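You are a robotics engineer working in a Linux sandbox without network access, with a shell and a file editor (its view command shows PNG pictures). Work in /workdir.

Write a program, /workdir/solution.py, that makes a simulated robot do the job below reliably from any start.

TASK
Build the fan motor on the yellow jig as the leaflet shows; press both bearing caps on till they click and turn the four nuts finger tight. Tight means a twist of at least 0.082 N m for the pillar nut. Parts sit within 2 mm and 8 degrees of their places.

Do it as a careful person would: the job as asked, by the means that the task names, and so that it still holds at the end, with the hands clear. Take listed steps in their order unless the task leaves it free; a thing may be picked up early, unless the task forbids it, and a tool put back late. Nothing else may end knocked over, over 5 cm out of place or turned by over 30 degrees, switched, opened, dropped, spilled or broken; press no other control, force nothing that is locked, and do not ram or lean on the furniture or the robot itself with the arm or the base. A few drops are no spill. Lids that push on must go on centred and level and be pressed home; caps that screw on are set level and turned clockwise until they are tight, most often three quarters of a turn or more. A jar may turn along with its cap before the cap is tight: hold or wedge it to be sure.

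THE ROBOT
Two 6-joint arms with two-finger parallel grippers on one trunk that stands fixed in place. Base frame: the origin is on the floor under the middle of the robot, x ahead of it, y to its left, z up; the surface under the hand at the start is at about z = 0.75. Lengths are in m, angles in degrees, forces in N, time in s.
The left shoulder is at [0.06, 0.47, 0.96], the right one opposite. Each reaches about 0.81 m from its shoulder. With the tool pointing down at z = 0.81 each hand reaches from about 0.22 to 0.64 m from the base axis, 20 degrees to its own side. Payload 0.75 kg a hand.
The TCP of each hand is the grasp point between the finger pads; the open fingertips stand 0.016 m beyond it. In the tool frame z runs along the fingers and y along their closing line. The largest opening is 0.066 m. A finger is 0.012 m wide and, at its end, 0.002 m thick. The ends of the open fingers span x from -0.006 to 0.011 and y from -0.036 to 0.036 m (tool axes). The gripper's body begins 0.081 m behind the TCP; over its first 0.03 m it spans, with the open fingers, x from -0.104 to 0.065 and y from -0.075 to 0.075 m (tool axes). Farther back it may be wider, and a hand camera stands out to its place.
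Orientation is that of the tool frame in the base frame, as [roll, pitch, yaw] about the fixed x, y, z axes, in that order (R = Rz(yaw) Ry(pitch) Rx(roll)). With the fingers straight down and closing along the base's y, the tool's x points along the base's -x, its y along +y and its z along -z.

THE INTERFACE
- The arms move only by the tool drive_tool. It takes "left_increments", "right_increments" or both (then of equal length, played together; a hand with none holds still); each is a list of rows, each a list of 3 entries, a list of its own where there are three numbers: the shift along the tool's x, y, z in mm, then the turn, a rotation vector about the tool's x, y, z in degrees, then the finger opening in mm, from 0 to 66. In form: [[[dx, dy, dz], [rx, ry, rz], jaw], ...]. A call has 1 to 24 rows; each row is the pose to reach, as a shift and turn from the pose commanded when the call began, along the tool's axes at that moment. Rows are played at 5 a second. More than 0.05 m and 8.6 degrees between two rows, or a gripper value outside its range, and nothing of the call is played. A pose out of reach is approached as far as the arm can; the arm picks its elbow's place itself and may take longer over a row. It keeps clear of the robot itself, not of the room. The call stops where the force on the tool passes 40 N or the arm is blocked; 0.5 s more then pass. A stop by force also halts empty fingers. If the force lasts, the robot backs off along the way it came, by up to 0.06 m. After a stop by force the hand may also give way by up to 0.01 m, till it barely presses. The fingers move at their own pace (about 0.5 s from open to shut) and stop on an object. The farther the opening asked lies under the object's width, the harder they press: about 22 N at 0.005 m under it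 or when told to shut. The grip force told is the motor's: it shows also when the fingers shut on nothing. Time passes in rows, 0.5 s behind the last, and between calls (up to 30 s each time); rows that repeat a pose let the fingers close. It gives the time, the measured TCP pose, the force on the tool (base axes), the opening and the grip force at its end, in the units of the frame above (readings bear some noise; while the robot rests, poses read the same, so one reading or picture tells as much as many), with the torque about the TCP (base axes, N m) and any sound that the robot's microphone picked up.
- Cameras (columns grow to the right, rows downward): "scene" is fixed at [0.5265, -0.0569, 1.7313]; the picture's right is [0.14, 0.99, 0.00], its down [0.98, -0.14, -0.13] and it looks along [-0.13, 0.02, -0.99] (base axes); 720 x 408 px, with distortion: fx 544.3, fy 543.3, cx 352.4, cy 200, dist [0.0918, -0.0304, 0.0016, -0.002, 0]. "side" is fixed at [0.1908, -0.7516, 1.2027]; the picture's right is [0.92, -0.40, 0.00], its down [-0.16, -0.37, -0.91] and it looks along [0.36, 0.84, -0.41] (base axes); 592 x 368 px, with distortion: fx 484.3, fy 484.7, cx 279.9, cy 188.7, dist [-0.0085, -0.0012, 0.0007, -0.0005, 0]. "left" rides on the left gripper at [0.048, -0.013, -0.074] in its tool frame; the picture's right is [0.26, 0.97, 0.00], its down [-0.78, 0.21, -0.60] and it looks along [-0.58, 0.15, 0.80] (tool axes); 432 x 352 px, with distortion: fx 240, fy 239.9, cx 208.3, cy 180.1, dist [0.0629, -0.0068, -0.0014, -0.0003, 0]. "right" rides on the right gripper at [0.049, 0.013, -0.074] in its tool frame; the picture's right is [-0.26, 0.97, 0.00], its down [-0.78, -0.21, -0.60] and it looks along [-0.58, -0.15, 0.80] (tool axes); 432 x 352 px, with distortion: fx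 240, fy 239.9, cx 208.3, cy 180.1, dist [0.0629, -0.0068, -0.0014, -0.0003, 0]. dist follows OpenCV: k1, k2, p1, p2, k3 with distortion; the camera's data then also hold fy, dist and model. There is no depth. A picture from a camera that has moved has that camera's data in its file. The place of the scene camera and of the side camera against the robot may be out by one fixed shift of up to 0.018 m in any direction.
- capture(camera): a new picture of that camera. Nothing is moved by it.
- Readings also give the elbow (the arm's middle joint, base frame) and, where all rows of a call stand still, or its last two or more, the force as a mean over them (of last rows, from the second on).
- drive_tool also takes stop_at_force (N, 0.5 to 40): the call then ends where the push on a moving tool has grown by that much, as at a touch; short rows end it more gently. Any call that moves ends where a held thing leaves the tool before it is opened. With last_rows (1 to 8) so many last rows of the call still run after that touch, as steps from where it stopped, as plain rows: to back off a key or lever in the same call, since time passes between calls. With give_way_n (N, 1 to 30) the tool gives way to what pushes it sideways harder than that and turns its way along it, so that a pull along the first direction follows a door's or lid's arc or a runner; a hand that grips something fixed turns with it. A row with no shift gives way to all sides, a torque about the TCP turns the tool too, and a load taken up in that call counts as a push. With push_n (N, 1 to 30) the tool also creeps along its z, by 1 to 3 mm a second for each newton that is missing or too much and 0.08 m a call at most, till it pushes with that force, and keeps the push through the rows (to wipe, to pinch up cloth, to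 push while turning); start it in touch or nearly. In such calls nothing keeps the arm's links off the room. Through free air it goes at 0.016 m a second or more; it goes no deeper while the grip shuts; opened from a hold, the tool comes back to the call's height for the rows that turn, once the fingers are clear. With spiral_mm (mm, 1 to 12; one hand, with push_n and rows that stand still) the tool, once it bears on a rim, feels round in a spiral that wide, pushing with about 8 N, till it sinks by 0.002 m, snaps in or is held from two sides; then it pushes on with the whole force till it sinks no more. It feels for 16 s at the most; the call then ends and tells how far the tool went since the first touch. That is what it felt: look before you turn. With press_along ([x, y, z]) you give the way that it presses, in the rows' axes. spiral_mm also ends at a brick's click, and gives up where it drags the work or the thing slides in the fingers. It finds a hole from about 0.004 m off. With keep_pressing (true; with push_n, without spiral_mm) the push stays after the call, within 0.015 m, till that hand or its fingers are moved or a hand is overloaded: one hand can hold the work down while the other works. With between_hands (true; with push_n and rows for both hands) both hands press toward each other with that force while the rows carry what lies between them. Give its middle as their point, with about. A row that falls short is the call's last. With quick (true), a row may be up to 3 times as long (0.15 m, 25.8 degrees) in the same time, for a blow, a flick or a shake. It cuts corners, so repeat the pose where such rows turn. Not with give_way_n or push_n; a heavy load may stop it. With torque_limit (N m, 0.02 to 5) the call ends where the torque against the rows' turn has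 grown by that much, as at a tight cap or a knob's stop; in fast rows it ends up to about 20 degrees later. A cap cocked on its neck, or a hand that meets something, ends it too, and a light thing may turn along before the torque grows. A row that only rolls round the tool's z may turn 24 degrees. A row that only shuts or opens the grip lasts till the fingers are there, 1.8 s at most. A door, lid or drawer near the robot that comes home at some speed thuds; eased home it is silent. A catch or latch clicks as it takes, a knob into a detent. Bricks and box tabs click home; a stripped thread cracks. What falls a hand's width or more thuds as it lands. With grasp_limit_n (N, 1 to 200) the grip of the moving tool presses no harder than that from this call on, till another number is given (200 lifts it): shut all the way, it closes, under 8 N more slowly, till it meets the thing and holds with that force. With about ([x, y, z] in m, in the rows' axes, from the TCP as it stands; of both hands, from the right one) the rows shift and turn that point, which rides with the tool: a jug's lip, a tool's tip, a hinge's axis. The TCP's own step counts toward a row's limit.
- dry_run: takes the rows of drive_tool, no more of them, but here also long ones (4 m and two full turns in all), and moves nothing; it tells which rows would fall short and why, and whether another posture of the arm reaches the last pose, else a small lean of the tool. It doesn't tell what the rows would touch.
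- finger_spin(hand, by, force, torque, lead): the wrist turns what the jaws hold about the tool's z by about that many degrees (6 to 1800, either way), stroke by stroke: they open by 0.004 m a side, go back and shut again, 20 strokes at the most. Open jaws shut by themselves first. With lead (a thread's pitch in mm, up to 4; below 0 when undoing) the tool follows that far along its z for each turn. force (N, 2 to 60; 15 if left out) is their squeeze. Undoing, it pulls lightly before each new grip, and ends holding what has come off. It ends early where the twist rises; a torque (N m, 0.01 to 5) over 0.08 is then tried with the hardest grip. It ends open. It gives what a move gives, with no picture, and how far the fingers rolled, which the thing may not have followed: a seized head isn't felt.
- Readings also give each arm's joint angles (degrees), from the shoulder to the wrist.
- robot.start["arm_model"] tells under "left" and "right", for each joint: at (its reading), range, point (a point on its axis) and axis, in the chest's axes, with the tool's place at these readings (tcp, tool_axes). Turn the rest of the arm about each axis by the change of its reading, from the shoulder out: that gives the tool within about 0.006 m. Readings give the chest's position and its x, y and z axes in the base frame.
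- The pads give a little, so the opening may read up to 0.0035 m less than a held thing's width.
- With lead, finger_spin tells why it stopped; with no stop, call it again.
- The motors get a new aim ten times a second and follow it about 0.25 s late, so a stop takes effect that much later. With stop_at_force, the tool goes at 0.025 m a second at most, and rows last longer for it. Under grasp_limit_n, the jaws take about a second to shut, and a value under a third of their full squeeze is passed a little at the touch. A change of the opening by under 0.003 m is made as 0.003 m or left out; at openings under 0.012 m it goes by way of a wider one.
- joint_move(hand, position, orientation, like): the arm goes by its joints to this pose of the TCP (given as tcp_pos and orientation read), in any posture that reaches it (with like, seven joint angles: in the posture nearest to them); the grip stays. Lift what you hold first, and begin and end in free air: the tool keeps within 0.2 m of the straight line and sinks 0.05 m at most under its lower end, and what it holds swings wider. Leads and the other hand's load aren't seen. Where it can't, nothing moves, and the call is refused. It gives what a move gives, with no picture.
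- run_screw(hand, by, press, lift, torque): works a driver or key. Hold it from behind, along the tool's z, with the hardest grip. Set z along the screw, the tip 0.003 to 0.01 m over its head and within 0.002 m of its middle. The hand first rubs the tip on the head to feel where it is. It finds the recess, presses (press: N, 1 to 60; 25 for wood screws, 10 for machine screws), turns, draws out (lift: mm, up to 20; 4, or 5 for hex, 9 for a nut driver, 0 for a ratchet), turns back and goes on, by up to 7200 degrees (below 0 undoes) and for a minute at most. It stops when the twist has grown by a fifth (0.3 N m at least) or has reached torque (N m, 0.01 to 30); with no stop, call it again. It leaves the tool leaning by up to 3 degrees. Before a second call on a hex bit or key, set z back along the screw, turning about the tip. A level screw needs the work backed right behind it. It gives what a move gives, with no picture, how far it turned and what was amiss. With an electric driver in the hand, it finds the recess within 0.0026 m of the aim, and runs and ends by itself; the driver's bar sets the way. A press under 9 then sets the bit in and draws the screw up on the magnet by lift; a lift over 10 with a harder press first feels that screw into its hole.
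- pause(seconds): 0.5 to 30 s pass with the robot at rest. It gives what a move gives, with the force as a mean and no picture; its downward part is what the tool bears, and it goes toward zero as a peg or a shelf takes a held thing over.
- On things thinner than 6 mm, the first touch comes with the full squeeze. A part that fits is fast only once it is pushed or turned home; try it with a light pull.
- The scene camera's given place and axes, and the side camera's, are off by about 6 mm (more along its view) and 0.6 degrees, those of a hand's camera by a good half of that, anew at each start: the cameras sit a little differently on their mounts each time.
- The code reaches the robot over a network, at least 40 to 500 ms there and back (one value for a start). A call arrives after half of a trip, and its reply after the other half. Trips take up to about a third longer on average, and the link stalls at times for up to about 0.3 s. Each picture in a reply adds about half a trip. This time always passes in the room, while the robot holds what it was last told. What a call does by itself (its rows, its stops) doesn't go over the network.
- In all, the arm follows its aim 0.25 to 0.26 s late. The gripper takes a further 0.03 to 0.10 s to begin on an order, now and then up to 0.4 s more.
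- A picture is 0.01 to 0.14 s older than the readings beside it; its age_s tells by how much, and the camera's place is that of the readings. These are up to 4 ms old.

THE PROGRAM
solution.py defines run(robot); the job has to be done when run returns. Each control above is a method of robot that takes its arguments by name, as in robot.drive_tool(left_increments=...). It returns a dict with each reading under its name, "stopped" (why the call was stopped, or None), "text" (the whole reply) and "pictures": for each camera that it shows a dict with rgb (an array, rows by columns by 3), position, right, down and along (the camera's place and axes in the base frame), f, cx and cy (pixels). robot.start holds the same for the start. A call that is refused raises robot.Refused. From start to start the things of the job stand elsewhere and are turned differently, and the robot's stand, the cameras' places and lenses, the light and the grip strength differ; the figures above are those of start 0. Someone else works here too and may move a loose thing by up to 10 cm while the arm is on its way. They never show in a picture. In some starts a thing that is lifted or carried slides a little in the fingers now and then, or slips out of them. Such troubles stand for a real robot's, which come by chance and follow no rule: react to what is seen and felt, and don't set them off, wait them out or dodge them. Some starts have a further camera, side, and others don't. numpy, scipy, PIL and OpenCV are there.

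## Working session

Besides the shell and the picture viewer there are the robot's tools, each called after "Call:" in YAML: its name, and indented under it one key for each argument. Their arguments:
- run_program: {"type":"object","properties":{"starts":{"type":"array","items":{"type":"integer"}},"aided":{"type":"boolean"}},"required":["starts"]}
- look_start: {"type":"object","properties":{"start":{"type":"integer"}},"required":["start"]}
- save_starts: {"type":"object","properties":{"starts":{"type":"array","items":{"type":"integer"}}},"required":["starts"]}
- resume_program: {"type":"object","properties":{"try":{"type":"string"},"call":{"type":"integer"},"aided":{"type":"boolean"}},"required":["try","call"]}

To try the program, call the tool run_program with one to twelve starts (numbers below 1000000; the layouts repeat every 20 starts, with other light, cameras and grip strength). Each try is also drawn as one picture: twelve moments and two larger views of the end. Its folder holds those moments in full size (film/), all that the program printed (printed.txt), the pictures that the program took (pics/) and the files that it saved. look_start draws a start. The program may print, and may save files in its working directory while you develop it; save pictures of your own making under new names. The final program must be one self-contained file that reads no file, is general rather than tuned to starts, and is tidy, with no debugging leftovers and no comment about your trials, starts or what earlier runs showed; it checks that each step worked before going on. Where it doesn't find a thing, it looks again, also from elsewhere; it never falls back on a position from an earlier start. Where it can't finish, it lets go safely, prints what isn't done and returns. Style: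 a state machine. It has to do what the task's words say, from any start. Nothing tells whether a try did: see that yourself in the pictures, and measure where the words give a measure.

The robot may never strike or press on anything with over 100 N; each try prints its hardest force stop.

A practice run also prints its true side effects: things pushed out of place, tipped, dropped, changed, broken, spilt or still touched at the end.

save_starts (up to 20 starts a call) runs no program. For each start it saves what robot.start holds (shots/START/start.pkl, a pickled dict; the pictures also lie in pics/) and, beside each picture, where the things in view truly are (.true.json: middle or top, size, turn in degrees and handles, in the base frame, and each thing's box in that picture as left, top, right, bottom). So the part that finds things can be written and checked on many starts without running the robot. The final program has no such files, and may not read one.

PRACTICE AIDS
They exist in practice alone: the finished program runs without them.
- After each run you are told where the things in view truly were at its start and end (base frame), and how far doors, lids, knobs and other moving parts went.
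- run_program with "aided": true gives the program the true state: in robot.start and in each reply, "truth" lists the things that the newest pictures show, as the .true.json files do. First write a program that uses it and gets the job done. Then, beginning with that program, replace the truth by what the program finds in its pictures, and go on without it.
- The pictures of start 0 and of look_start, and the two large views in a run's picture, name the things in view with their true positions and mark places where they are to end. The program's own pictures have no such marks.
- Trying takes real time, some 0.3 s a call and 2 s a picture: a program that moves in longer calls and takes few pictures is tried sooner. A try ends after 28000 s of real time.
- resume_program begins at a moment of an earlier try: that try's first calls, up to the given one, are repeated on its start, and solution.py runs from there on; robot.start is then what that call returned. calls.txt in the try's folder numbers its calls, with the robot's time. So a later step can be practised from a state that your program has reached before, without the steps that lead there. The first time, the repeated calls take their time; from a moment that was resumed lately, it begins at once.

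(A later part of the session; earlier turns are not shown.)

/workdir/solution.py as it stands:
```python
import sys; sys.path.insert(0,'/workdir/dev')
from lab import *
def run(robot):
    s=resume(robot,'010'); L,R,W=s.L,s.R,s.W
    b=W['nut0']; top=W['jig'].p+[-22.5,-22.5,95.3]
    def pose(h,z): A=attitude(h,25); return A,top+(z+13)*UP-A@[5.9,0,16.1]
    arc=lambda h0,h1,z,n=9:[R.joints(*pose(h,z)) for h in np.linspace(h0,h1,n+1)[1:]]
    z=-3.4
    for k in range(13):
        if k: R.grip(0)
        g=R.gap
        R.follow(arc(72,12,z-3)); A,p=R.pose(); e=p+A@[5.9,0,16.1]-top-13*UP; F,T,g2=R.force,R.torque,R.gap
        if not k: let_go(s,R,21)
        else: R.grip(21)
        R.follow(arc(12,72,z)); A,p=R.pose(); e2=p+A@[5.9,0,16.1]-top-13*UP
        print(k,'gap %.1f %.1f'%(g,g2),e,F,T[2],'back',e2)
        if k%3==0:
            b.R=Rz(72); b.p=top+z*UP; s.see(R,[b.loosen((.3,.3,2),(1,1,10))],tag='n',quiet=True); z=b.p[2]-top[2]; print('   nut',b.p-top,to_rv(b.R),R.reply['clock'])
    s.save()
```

Call:
resume_program:
  try: "010_start8"
  call: 53

```text
start 8: the program ran to its end; ended at 179 s after 56 calls; force stops 0; side effects: none; picture: runs/011_start8/film.png
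truly, at the start (base frame, m): rear end bell middle [0.475, 0.075, 0.768], turned -90.0 degrees; front end bell middle [0.475, -0.195, 0.769], turned -90.0 degrees; stator middle [0.585, 0.075, 0.778], turned -90.0 degrees; armature middle [0.595, 0.165, 0.825], turned -90.0 degrees; nylon spacer middle [0.595, 0.215, 0.764], turned -90.0 degrees; shaft bush middle [0.455, 0.155, 0.763], turned -90.0 degrees; felt ring middle [0.455, 0.208, 0.762], turned -90.0 degrees; shaft bush middle [0.455, -0.275, 0.763], turned -90.0 degrees; felt ring middle [0.455, -0.328, 0.762], turned -90.0 degrees; fibre washer middle [0.57, -0.175, 0.769], turned -90.0 degrees; fibre washer middle [0.57, -0.223, 0.769], turned -90.0 degrees; fibre washer middle [0.57, -0.271, 0.769], turned -90.0 degrees; fibre washer middle [0.57, -0.319, 0.769], turned -90.0 degrees; bearing cap middle [0.515, 0.175, 0.764], turned -90.0 degrees; bearing cap middle [0.515, -0.295, 0.764], turned -90.0 degrees; pillar nut middle [0.62, -0.175, 0.769], turned -90.0 degrees
truly, at the end (base frame, m): rear end bell middle [0.475, 0.075, 0.768], turned -90.0 degrees; front end bell middle [0.475, -0.195, 0.769], turned -90.0 degrees; stator middle [0.585, 0.076, 0.778], turned -90.0 degrees; armature middle [0.595, 0.166, 0.825], turned -90.0 degrees; nylon spacer middle [0.595, 0.216, 0.764], turned -90.0 degrees; shaft bush middle [0.455, 0.155, 0.763], turned -90.0 degrees; felt ring middle [0.455, 0.208, 0.762], turned -90.0 degrees; shaft bush middle [0.455, -0.275, 0.763], turned -90.0 degrees; felt ring middle [0.455, -0.328, 0.762], turned -90.0 degrees; fibre washer middle [0.57, -0.175, 0.769], turned -90.0 degrees; fibre washer middle [0.57, -0.223, 0.769], turned -90.0 degrees; fibre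 washer middle [0.57, -0.271, 0.769], turned -90.0 degrees; fibre washer middle [0.57, -0.319, 0.769], turned -90.0 degrees; bearing cap middle [0.515, 0.175, 0.764], turned -90.0 degrees; bearing cap middle [0.515, -0.295, 0.764], turned -90.0 degrees; pillar nut middle [0.498, -0.082, 0.857], turned -78.0 degrees
0 gap 11.3 11.3 [ 0.24 -0.38 -3.89] [-3.6 -4.8  0.8] 0.03 back [ 1.18 -0.49 -1.94]
   nut [-0.04 -0.1  -4.28] [-0.17  0.3  72.22] 90.7
1 gap 11.3 11.3 [ 1.63  0.04 -2.72] [-6.  -7.1  4.3] 0.05 back [ 0.58 -0.12 -3.06]
2 gap 11.3 11.3 [ 1.57 -0.02 -3.31] [-4.5 -5.8  2.7] 0.03 back [ 0.14 -0.4  -3.55]
3 gap 11.3 11.3 [ 1.3  -0.01 -3.86] [-3.3 -4.1  1.2] 0.03 back [ 0.97 -0.42 -3.24]
   nut [ 0.05 -0.12 -4.54] [-0.15  0.05 70.58] 112.8
4 gap 11.3 11.3 [ 1.42  0.12 -3.43] [-3.2 -4.4  1.6] 0.02 back [ 0.32 -0.11 -3.61]
5 gap 11.3 11.3 [ 1.55  0.19 -4.24] [-4.9 -5.9  2.5] 0.04 back [ 1.5  -0.08 -3.66]
6 gap 11.3 11.3 [ 1.7   0.22 -3.74] [-3.9 -4.4  1.4] 0.02 back [ 1.32 -0.25 -3.44]
   nut [ 0.01 -0.11 -4.8 ] [-0.25  0.07 70.51] 134.9
7 gap 11.3 11.3 [ 1.71  0.15 -4.3 ] [-4.9 -5.9  2.7] 0.03 back [-0.22 -0.09 -3.97]
8 gap 11.3 11.3 [ 1.12  0.03 -4.39] [-2.8 -4.   1.3] 0.05 back [ 0.76 -0.22 -4.09]
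9 gap 11.3 11.3 [ 1.26  0.26 -4.38] [-4.6 -5.3  2.7] 0.02 back [ 0.5  -0.42 -4.21]
   nut [ 0.03 -0.1  -5.39] [-0.4   0.13 71.07] 156.7
10 gap 11.3 11.3 [ 1.26  0.13 -4.45] [-4.2 -5.5  2.2] 0.05 back [ 0.8  -0.86 -3.85]
11 gap 11.3 11.3 [ 1.02  0.11 -4.16] [-5.3 -5.4  3.3] 0.04 back [ 0.85 -0.26 -5.46]
12 gap 11.3 11.3 [ 1.59  0.36 -5.41] [-1.1 -1.6 -1.2] 0.02 back [ 1.39 -0.2  -5.08]
   nut [-0.03 -0.12 -5.73] [-0.27  0.1  71.  ] 178.9
SAVED end 109
```

```bash
cd /workdir && ls -la . src dev && cat build.py
```

```text
.:
total 52
drwxr-xr-x  9 agent agent 4096 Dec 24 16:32 .
drwxr-xr-x 22 root  root  4096 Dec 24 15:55 ..
-rw-r--r--  1 agent agent  221 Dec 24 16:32 build.py
drwxr-xr-x  3 agent agent 4096 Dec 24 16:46 dev
-rw-r--r--  1 agent agent  721 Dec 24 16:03 mont.py
drwxr-xr-x  2 agent agent 4096 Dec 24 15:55 pics
drwxr-xr-x 15 agent agent 4096 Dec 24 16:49 runs
drwxr-xr-x 22 agent agent 4096 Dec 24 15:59 shots
-rw-r--r--  1 agent agent  912 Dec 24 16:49 solution.py
drwxr-xr-x  2 agent agent 4096 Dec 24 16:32 src
drwxr-xr-x  3 agent agent 4096 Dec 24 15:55 start0
drwxr-xr-x  2 agent agent 4096 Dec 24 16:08 v

dev:
total 212
drwxr-xr-x 3 agent agent  4096 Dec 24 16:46 .
drwxr-xr-x 9 agent agent  4096 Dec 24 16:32 ..
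drwxr-xr-x 2 agent agent  4096 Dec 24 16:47 __pycache__
-rw-r--r-- 1 agent agent  3205 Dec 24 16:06 arm.py
-rw-r--r-- 1 agent agent   870 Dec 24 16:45 c1.py
-rw-r--r-- 1 agent agent   636 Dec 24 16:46 c2.py
-rw-r--r-- 1 agent agent  2134 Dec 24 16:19 cal.py
-rw-r--r-- 1 agent agent 33288 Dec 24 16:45 core.py
-rw-r--r-- 1 agent agent  2406 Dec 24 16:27 dbg.py
-rw-r--r-- 1 agent agent   777 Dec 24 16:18 f1.py
-rw-r--r-- 1 agent agent  2196 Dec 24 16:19 f2.py
-rw-r--r-- 1 agent agent   319 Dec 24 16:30 f3.py
-rw-r--r-- 1 agent agent   771 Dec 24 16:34 f4.py
-rw-r--r-- 1 agent agent  2179 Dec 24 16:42 f5.py
-rw-r--r-- 1 agent agent  4568 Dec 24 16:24 g1.py
-rw-r--r-- 1 agent agent  9294 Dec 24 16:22 g2.pkl
-rw-r--r-- 1 agent agent  1014 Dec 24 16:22 g2.py
-rw-r--r-- 1 agent agent  9449 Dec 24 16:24 g3.pkl
-rw-r--r-- 1 agent agent   830 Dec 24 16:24 g3.py
-rw-r--r-- 1 agent agent  9439 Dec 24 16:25 g4.pkl
-rw-r--r-- 1 agent agent  1043 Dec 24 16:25 g4.py
-rw-r--r-- 1 agent agent  1384 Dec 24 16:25 g5.py
-rw-r--r-- 1 agent agent   593 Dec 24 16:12 h1.py
-rw-r--r-- 1 agent agent   619 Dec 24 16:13 h2.py
-rw-r--r-- 1 agent agent  1767 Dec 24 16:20 hand.py
-rw-r--r-- 1 agent agent   660 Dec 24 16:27 k1.py
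-rw-r--r-- 1 agent agent   966 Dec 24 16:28 k2.py
-rw-r--r-- 1 agent agent  1222 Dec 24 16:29 k3.py
-rw-r--r-- 1 agent agent  1671 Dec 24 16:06 kin.py
-rw-r--r-- 1 agent agent  6036 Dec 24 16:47 lab.py
-rw-r--r-- 1 agent agent  3482 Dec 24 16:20 poses.pkl
-rw-r--r-- 1 agent agent  2335 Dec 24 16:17 tri.py
-rw-r--r-- 1 agent agent 18670 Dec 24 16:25 vis.py

src:
total 52
drwxr-xr-x 2 agent agent  4096 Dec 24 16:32 .
drwxr-xr-x 9 agent agent  4096 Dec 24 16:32 ..
-rw-r--r-- 1 agent agent  1226 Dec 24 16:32 a_geo.py
-rw-r--r-- 1 agent agent 18194 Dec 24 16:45 b_vis.py
-rw-r--r-- 1 agent agent 12322 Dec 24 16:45 c_arm.py
-rw-r--r-- 1 agent agent  1540 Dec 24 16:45 d_parts.py
import glob,sys
src='\n\n'.join(open(f).read().strip('\n')+'\n' for f in sorted(glob.glob('/workdir/src/*.py')))
open('/workdir/dev/core.py','w').write(src)
if len(sys.argv)>1: open('/workdir/solution.py','w').write(src)
```

```bash
cd /workdir && cat src/a_geo.py src/b_vis.py
```

```text
import cv2
import numpy as np
from scipy.spatial import ConvexHull
from scipy.spatial.transform import Rotation as Rot

UP = np.array([0., 0., 1.])


def unit(v):
    return v / np.maximum(np.linalg.norm(v, axis=-1, keepdims=True), 1e-12)


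def rv(v):
    """The rotation matrix of a rotation vector in degrees."""
    return cv2.Rodrigues(np.radians(np.asarray(v, float)))[0]


def to_rv(R):
    return Rot.from_matrix(R).as_rotvec(degrees=True)


def Ry(a):
    c, s = np.cos(np.radians(a)), np.sin(np.radians(a))
    return np.array([[c, 0, s], [0, 1, 0], [-s, 0, c]])


def Rz(a):
    c, s = np.cos(np.radians(a)), np.sin(np.radians(a))
    return np.array([[c, -s, 0], [s, c, 0], [0, 0, 1]])


def wrap(a, period=360):
    return (a + period / 2) % period - period / 2


def bearing(v):
    return np.degrees(np.arctan2(v[1], v[0]))


def slant(R):
    """How many degrees a frame's z leans from the vertical."""
    return np.degrees(np.arccos(np.clip(R[2, 2], -1, 1)))


def attitude(heading, tilt):
    """The tool's axes with its closing line level and its fingers pointing down and, by tilt, along heading."""
    return Rz(heading) @ Ry(180 - tilt)


def corners(k):
    return [(k, k), (-k, k), (-k, -k), (k, -k)]
class Frame:
    """A rigid frame (mm). It may ride on a parent; with a prior, a fit may move it."""

    def __init__(self, R=None, p=(0, 0, 0), parent=None):
        self.R = np.eye(3) if R is None else np.array(R, float)
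        self.p = np.array(p, float)
        self.parent = parent
        self.prior = None
        self.cov = None

    def world(self):
        if self.parent is None:
            return self.R, self.p
        R, p = self.parent.world()
        return R @ self.R, R @ self.p + p

    def chain(self):
        return [self] + (self.parent.chain() if self.parent else [])

    def loosen(self, shift, turn, lever=(0, 0, 0)):
        """Let a fit move the frame: spreads in mm and degrees, along the parent's axes, about a point."""
        sigma = np.r_[np.broadcast_to(shift, 3), np.radians(np.broadcast_to(turn, 3))]
        A = np.eye(6)
        A[:3, 3:] = np.cross(lever, np.eye(3)).T
        return self.believe(A @ np.diag(np.maximum(sigma, 1e-5) ** 2) @ A.T)

    def believe(self, cov):
        self.prior = (self.R.copy(), self.p.copy(), np.linalg.inv(cov))
        return self

    def fix(self):
        self.prior = None
        return self

    def nudge(self, d):
        self.p = self.p + d[:3]
        self.R = Rot.from_rotvec(d[3:]).as_matrix() @ self.R

    def offset(self):
        R, p, _ = self.prior
        return np.r_[self.p - p, Rot.from_matrix(self.R @ R.T).as_rotvec()]

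    def move_to(self, parent):
        R, p = self.world()
        A, b = parent.world() if parent else (np.eye(3), np.zeros(3))
        self.R, self.p, self.parent = A.T @ R, A.T @ (p - b), parent
        return self


class Shape:
    """What a camera can see of a solid: its rims, the outlines of its round walls, and what it hides."""

    def __init__(self, step=1.5):
        self.step = step
        self.points, self.tangents = np.zeros((0, 3)), np.zeros((0, 3))
        self.walls, self.slabs = np.zeros((0, 5)), np.zeros((0, 7))
        self.hulls = []

    def _count(self, length):
        return max(2, int(round(length / self.step)))

    def line(self, a, b, n=None):
        a, b = np.array(a, float), np.array(b, float)
        n = n or self._count(np.linalg.norm(b - a))
        t = (np.arange(n)[:, None] + .5) / n
        self.points = np.r_[self.points, a + t * (b - a)]
        self.tangents = np.r_[self.tangents, np.tile((b - a) / n, (n, 1))]
        return self

    def ring(self, r, z, at=(0, 0), arc=(0, 360)):
        span = np.radians(arc[1] - arc[0])
        n = self._count(r * span)
        a = np.radians(arc[0]) + span * (np.arange(n) + .5) / n
        c, s = np.cos(a), np.sin(a)
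        self.points = np.r_[self.points, np.c_[at[0] + r * c, at[1] + r * s, z + 0 * a]]
        self.tangents = np.r_[self.tangents, np.c_[-s, c, 0 * a] * r * span / n]
        return self

    def square(self, half, corner, z):
        k = half - corner
        for turn in (0, 90, 180, 270):
            A = Rz(turn)
            self.line(A @ [half, -k, z], A @ [half, k, z])
            if corner > 1:
                self.ring(corner, z, (A @ [k, k, 0])[:2], (turn, turn + 90))
        return self

    def wall(self, r, z0, z1, at=(0, 0)):
        n = self._count(z1 - z0)
        z = z0 + (z1 - z0) * (np.arange(n) + .5) / n
        self.walls = np.r_[self.walls, [[at[0], at[1], h, r, (z1 - z0) / n] for h in z]]
        return self

    def slab(self, half, z0, z1, corner=None, hole=0., at=(0, 0)):
        self.slabs = np.r_[self.slabs, [[at[0], at[1], half, half if corner is None else corner, hole, z0, z1]]]
        return self

    def tube(self, r, z0, z1, hole=0., at=(0, 0)):
        self.ring(r, z0, at).ring(r, z1, at).wall(r, z0, z1, at).slab(r, z0, z1, hole=hole, at=at)
        return self.ring(hole, z1, at) if hole else self

    def block(self, half, corner, z0, z1, hole=0., foot=True):
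        self.square(half, corner, z1).slab(half, z0, z1, corner, hole)
        if foot:
            self.square(half, corner, z0)
        for at in corners(half - corner):
            self.wall(corner, z0, z1, at)
        return self

    def hull(self, points):
        self.hulls.append(np.unique(ConvexHull(points).equations.round(6), axis=0))
        return self

    def edges(self, eye):
        """Edge points and tangents, with the walls' outlines as seen from the eye."""
        w = self.walls
        if not len(w):
            return self.points, self.tangents
        d = eye[:2] - w[:, :2]
        a = np.arctan2(d[:, 1], d[:, 0])
        b = np.arccos(np.minimum(w[:, 3] / np.maximum(np.hypot(*d.T), 1e-6), 1))
        a, w = np.r_[a + b, a - b], np.r_[w, w]
        P = w[:, :3] + w[:, 3:4] * np.c_[np.cos(a), np.sin(a), 0 * a]
        return np.r_[self.points, P], np.r_[self.tangents, w[:, 4:5] * UP]

    def hides(self, P, eye):
        """Which of these points the solid hides from the eye."""
        D = eye - P
        D[np.abs(D) < 1e-6] = 1e-6
        hidden = np.zeros(len(P), bool)
        if len(self.slabs):
            s = self.slabs[:, None, :]
            ta, tb = (s[..., 5] + .15 - P[:, 2]) / D[:, 2], (s[..., 6] - .15 - P[:, 2]) / D[:, 2]
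            ox, oy = P[:, 0] - s[..., 0], P[:, 1] - s[..., 1]
            dd = D[:, 0] ** 2 + D[:, 1] ** 2
            mid = -(ox * D[:, 0] + oy * D[:, 1]) / dd
            outer = (s[..., 2] - s[..., 3]) * 1.4143 + s[..., 3]
            chord = np.sqrt(np.maximum(mid ** 2 + (outer ** 2 - ox ** 2 - oy ** 2) / dd, 0))
            t0 = np.maximum(np.maximum(np.minimum(ta, tb), mid - chord), 0)
            t1 = np.minimum(np.minimum(np.maximum(ta, tb), mid + chord), 1)
            k, i = np.nonzero(t1 > t0)
            t = t0[k, i, None] + (t1 - t0)[k, i, None] * np.linspace(0, 1, 11)
            x, y = ox[k, i, None] + t * D[i, :1], oy[k, i, None] + t * D[i, 1:2]
            half, corner, hole = self.slabs[k, 2:5].T[..., None]
            qx, qy = np.abs(x) - half + corner, np.abs(y) - half + corner
            depth = corner - np.hypot(np.maximum(qx, 0), np.maximum(qy, 0)) - np.minimum(np.maximum(qx, qy), 0)
            hidden[i[((depth > .12) & ((np.hypot(x, y) > hole + .12) | (hole == 0))).any(1)]] = True
        for planes in self.hulls:
            out, rate = P @ planes[:, :3].T + planes[:, 3], D @ planes[:, :3].T
            t = -out / np.where(np.abs(rate) < 1e-9, 1e-9, rate)
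            hidden |= np.where(rate < 0, t, 0).max(1, initial=0) < np.where(rate >= 0, t, 1).min(1, initial=1)
        return hidden

    def distance(self, P):
        """How far each of these points lies outside the solid's slabs."""
        s = self.slabs[:, None, :]
        x, y = P[:, 0] - s[..., 0], P[:, 1] - s[..., 1]
        qx, qy = np.abs(x) - s[..., 2] + s[..., 3], np.abs(y) - s[..., 2] + s[..., 3]
        out = np.hypot(np.maximum(qx, 0), np.maximum(qy, 0)) + np.minimum(np.maximum(qx, qy), 0) - s[..., 3]
        out = np.maximum(out, np.where(s[..., 4] > 0, s[..., 4] - np.hypot(x, y), -99))
        over = np.maximum(s[..., 5] - P[:, 2], P[:, 2] - s[..., 6])
        return (np.hypot(np.maximum(out, 0), np.maximum(over, 0)) + np.minimum(np.maximum(out, over), 0)).min(0, initial=99)


class Body(Frame):
    def __init__(self, shape, R=None, p=(0, 0, 0), parent=None, name=''):
        super().__init__(R, p, parent)
        self.shape, self.name = shape, name


class View:
    """A picture, its lens and the frame of its camera."""

    def __init__(self, pic, frame, screens=()):
        self.rgb = pic['rgb']
        self.frame, self.screens = frame, list(screens)
        self.focal = np.array([pic['f'], pic.get('fy', pic['f'])])
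        self.centre = np.array([pic['cx'], pic['cy']])
        self.dist = np.array(pic.get('dist', np.zeros(5)), float)
        self.size = np.array(self.rgb.shape[1::-1])
        img = cv2.GaussianBlur(self.rgb.astype(np.float32), (0, 0), .6)
        self.img = img
        level = cv2.GaussianBlur(img.mean(2), (0, 0), 2.)[..., None] + 25
        slopes = []
        for dx, dy in ((1, 0), (0, 1)):
            g = cv2.Scharr(img, cv2.CV_32F, dx, dy) / 32
            shade = (g * img).sum(2, keepdims=True) / ((img * img).sum(2, keepdims=True) + 1) * img
            slopes.append((shade + 2.5 * (g - shade)) / level)
        self.gx, self.gy = slopes

    def local(self, X):
        R, p = self.frame.world()
        return (X - p) @ R

    def pixels(self, C):
        xy = C[..., :2] / np.maximum(C[..., 2:], 1e-3)
        xy = np.clip(xy, -2, 2)
        x, y = xy[..., 0], xy[..., 1]
        k1, k2, p1, p2, k3 = self.dist
        r2 = x * x + y * y
        rr = np.minimum(r2, 1.6)
        k = 1 + rr * (k1 + rr * (k2 + rr * k3))
        return np.stack([x * k + 2 * p1 * x * y + p2 * (r2 + 2 * x * x),
                         y * k + p1 * (r2 + 2 * y * y) + 2 * p2 * x * y], -1) * self.focal + self.centre

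    def project(self, X):
        return self.pixels(self.local(np.asarray(X, float)))

    def inside(self, uv, margin=2):
        return ((uv > margin) & (uv < self.size - 1 - margin)).all(-1)

    def rays(self, uv):
        K = np.array([[self.focal[0], 0, self.centre[0]], [0, self.focal[1], self.centre[1]], [0, 0, 1]])
        xy = cv2.undistortPoints(np.asarray(uv, float).reshape(-1, 1, 2), K, self.dist)[:, 0]
        return unit(np.c_[xy, np.ones(len(xy))] @ self.frame.world()[0].T)

    @staticmethod
    def sample(img, uv):
        flat = np.ascontiguousarray(uv, np.float32).reshape(-1, uv.shape[-2] if uv.ndim > 2 else 1, 2)
        out = [cv2.remap(img, flat[k:k + 30000], None, cv2.INTER_LINEAR) for k in range(0, len(flat), 30000)]
        return np.concatenate(out).reshape(uv.shape[:-1] + img.shape[2:])

    def strength(self, uv, n):
        """How clear an edge with normal n is at these pixels."""
        gx, gy = self.sample(self.gx, uv), self.sample(self.gy, uv)
        nx, ny = n[..., :1].astype(np.float32), n[..., 1:].astype(np.float32)
        across, along = gx * nx + gy * ny, gy * nx - gx * ny
        return np.sqrt((across * across).sum(-1)) - .8 * np.sqrt((along * along).sum(-1))

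    def clear(self, X, bodies):
        """Which of these points nothing hides."""
        eye = self.frame.world()[1]
        seen = np.ones(len(X), bool)
        for b in list(bodies) + [s for s in self.screens if s not in bodies]:
            R, p = b.world()
            if seen.any():
                seen[seen] = ~b.shape.hides((X[seen] - p) @ R, (eye - p) @ R)
        return seen


class Edges:
    """The edge points of some bodies that a view shows, and where the picture has them."""

    def __init__(self, view, bodies, others=()):
        self.view, self.bodies = view, bodies
        eye = view.frame.world()[1]
        P, X, T, who = [], [], [], []
        for k, b in enumerate(bodies):
            R, p = b.world()
            a, t = b.shape.edges((eye - p) @ R)
            P.append(a), X.append(a @ R.T + p), T.append(t @ R.T), who.append(np.full(len(a), k))
        P, X, T, who = map(np.concatenate, (P, X, T, who))
        C = view.local(X)
        uv = view.pixels(C)
        keep = (C[:, 2] > 15) & view.inside(uv, 3)
        keep[keep] = view.clear(X[keep], list(bodies) + [b for b in others if b not in bodies])
        self.index = np.nonzero(keep)[0]
        self.P, self.who, self.uv = P[keep], who[keep], uv[keep]
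        t = view.project(X[keep] + T[keep] * .5) - view.project(X[keep] - T[keep] * .5)
        self.share = np.minimum(np.linalg.norm(t, axis=1) / 3, 1.3)
        self.normal = unit(t) @ [[0, 1], [-1, 0]]
        self.target, self.weight = self.uv, np.zeros(len(self.uv))

    def seek(self, span):
        """Look along each normal, up to span pixels, for the edge."""
        if not len(self.uv):
            return self
        s = np.arange(-np.ceil(span) - .5, np.ceil(span) + 1, .5)
        at = self.uv[:, None] + s[:, None] * self.normal[:, None]
        m = self.view.strength(at, self.normal[:, None])
        a, b, c = m[:, :-2], m[:, 1:-1], m[:, 2:]
        clarity = np.maximum(b, 0) ** 2 / (b * b + .05 ** 2)
        score = np.where((b >= a) & (b > c), clarity * np.sqrt(np.abs(b)) * np.exp(-(s[1:-1] / span) ** 2 * 1.5), 0)
        k, i = score.argmax(1), np.arange(len(m))
        fine = .25 * (a[i, k] - c[i, k]) / np.minimum(a[i, k] - 2 * b[i, k] + c[i, k], -1e-9)
        self.target = self.uv + (s[1:-1][k] + np.clip(fine, -.3, .3))[:, None] * self.normal
        self.weight = np.where(score[i, k] > 0, clarity[i, k], 0) * self.share
        return self

    def points(self):
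        X = np.empty_like(self.P)
        for k, b in enumerate(self.bodies):
            R, p = b.world()
            X[self.who == k] = self.P[self.who == k] @ R.T + p
        return X

    def misses(self, X=None):
        return ((self.view.project(self.points() if X is None else X) - self.target) * self.normal).sum(1)

    def signs(self, frame):
        """1 where a frame carries the edge point, -1 where it carries the camera, 0 where both or neither."""
        return np.array([frame in b.chain() for b in self.bodies], float)[self.who] - (frame in self.view.frame.chain())

    def rows(self, free):
        """The misses in pixels and their slopes against the free frames."""
        X = self.points()
        C = self.view.local(X)
        n = self.normal * self.view.focal / C[:, 2:]
        g = np.c_[n, -(n * C[:, :2]).sum(1) / C[:, 2]] @ self.view.frame.world()[0].T
        J = np.zeros((len(X), 6 * len(free)))
        for j, f in enumerate(free):
            sign = self.signs(f)
            i = np.nonzero(sign)[0]
            A = f.parent.world()[0] if f.parent else np.eye(3)
            J[i, 6 * j:6 * j + 6] = sign[i, None] * np.c_[g[i] @ A, np.cross(X[i] - f.world()[1], g[i]) @ A]
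        return self.misses(X), J

    def agreement(self, body=None, within=.9):
        """The share of the expected edges that the picture shows, and their length in pixels."""
        i = np.ones(len(self.who), bool) if body is None else self.who == self.bodies.index(body)
        total = self.share[i].sum()
        return (self.weight * (np.abs(self.misses()) < within))[i].sum() / max(total, 1e-6), 3 * total


def fit(sightings, free, others=(), spans=(5, 3, 2, 1.5)):
    """Move the free frames till the bodies' edges lie on those in the pictures. sightings: (view, bodies)."""
    for span in spans:
        found = [Edges(view, bodies, others).seek(span) for view, bodies in sightings]
        for scale in (span * .6, span * .4, span * .3):
            H, g = np.zeros((6 * len(free),) * 2), np.zeros(6 * len(free))
            for e in found:
                r, J = e.rows(free)
                w = e.weight / (1 + (r / scale) ** 2) ** 2 / max(scale, .8) ** 2
                H += J.T @ (J * w[:, None])
                g += J.T @ (w * r)
            for j, f in enumerate(free):
                k = slice(6 * j, 6 * j + 6)
                H[k, k] += f.prior[2]
                g[k] += f.prior[2] @ f.offset()
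            cov = np.linalg.inv(H)
            step = -cov @ g
            for j, f in enumerate(free):
                k = slice(6 * j, 6 * j + 6)
                f.nudge(step[k])
                f.cov = cov[k, k]
    return found


BINS = 8


def nearest_edges(view):
    """For each direction of an edge's normal and each pixel: the nearest pixel with such an edge."""
    if not hasattr(view, 'nearest'):
        xx, yy, xy = (view.gx ** 2).sum(2), (view.gy ** 2).sum(2), (view.gx * view.gy).sum(2)
        angle = .5 * np.arctan2(2 * xy, xx - yy)
        size = np.sqrt(np.hypot(xx - yy, 2 * xy)) * 4000
        ridge = cv2.Canny((size * np.cos(angle)).astype(np.int16), (size * np.sin(angle)).astype(np.int16),
                          110, 200, L2gradient=True) > 0
        view.nearest = np.zeros((BINS, *angle.shape, 2), np.int16)
        for k in range(BINS):
            on = ridge & (np.abs(np.cos(angle - k * np.pi / BINS)) > np.cos(.85 * np.pi / BINS))
            on[0, 0] = True
            label = cv2.distanceTransformWithLabels((~on).astype(np.uint8), cv2.DIST_L2, 3,
                                                    labelType=cv2.DIST_LABEL_PIXEL)[1]
            view.nearest[k] = np.argwhere(on)[:, ::-1][label - 1]
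    return view.nearest


def search(sightings, frame, others=(), tries=200, spread=1.):
    """Try many poses of a frame within its prior, draw each toward the pictures' edges and keep the best."""
    sets = []
    for view, bodies in sightings:
        e = Edges(view, bodies, others)
        sign = e.signs(frame)
        share = e.share * (sign != 0)
        if share.sum() > 3:
            i = np.unique(np.searchsorted(np.cumsum(share), np.linspace(.001, .999, 320) * share.sum()))
            bins = np.round(np.arctan2(*e.normal[i].T[::-1]) / np.pi * BINS).astype(int) % BINS
            sets.append((view, e.points()[i], sign[i[0]], e.rows([frame])[1][i], e.normal[i], bins, share.sum() / len(i)))
    info, now, origin = frame.prior[2], frame.offset(), frame.world()[1]
    axes = frame.parent.world()[0] if frame.parent else np.eye(3)
    D = np.random.default_rng(0).standard_normal((tries, 6)) @ np.linalg.cholesky(np.linalg.inv(info)).T * spread - now
    D[0] = 0
    for scale in (14, 10, 7, 5, 4, 4, 3, 2.5, 2, 1.5, 1.5) if sets else ():
        H, g = np.tile(info, (len(D), 1, 1)), (D + now) @ info
        score = -.5 * (g * (D + now)).sum(1)
        shift, turn = D[:, None, :3] @ axes.T, Rot.from_rotvec(D[:, 3:] @ axes.T).as_matrix()
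        for view, X, sign, J, normal, bins, share in sets:
            moved = (X - origin) @ turn.transpose(0, 2, 1) + shift if sign > 0 else (X - origin - shift) @ turn
            at = view.project(moved + origin)
            x, y = np.moveaxis(np.clip(np.round(at), 0, view.size - 1).astype(int), 2, 0)
            miss = at - nearest_edges(view)[bins, y, x]
            near = share / (1 + (miss ** 2).sum(2) / scale ** 2) ** 2
            H += (near @ (J[:, :, None] * J[:, None]).reshape(-1, 36)).reshape(-1, 6, 6) / scale ** 2
            g += (near * (miss * normal).sum(2)) @ J / scale ** 2
            score += near.sum(1)
        D -= np.linalg.solve(H, g[..., None])[..., 0]
        if scale <= 4:
            D = D[np.argsort(-score)[:len(D) // 2 + 1]]
    frame.nudge(D[0])
```

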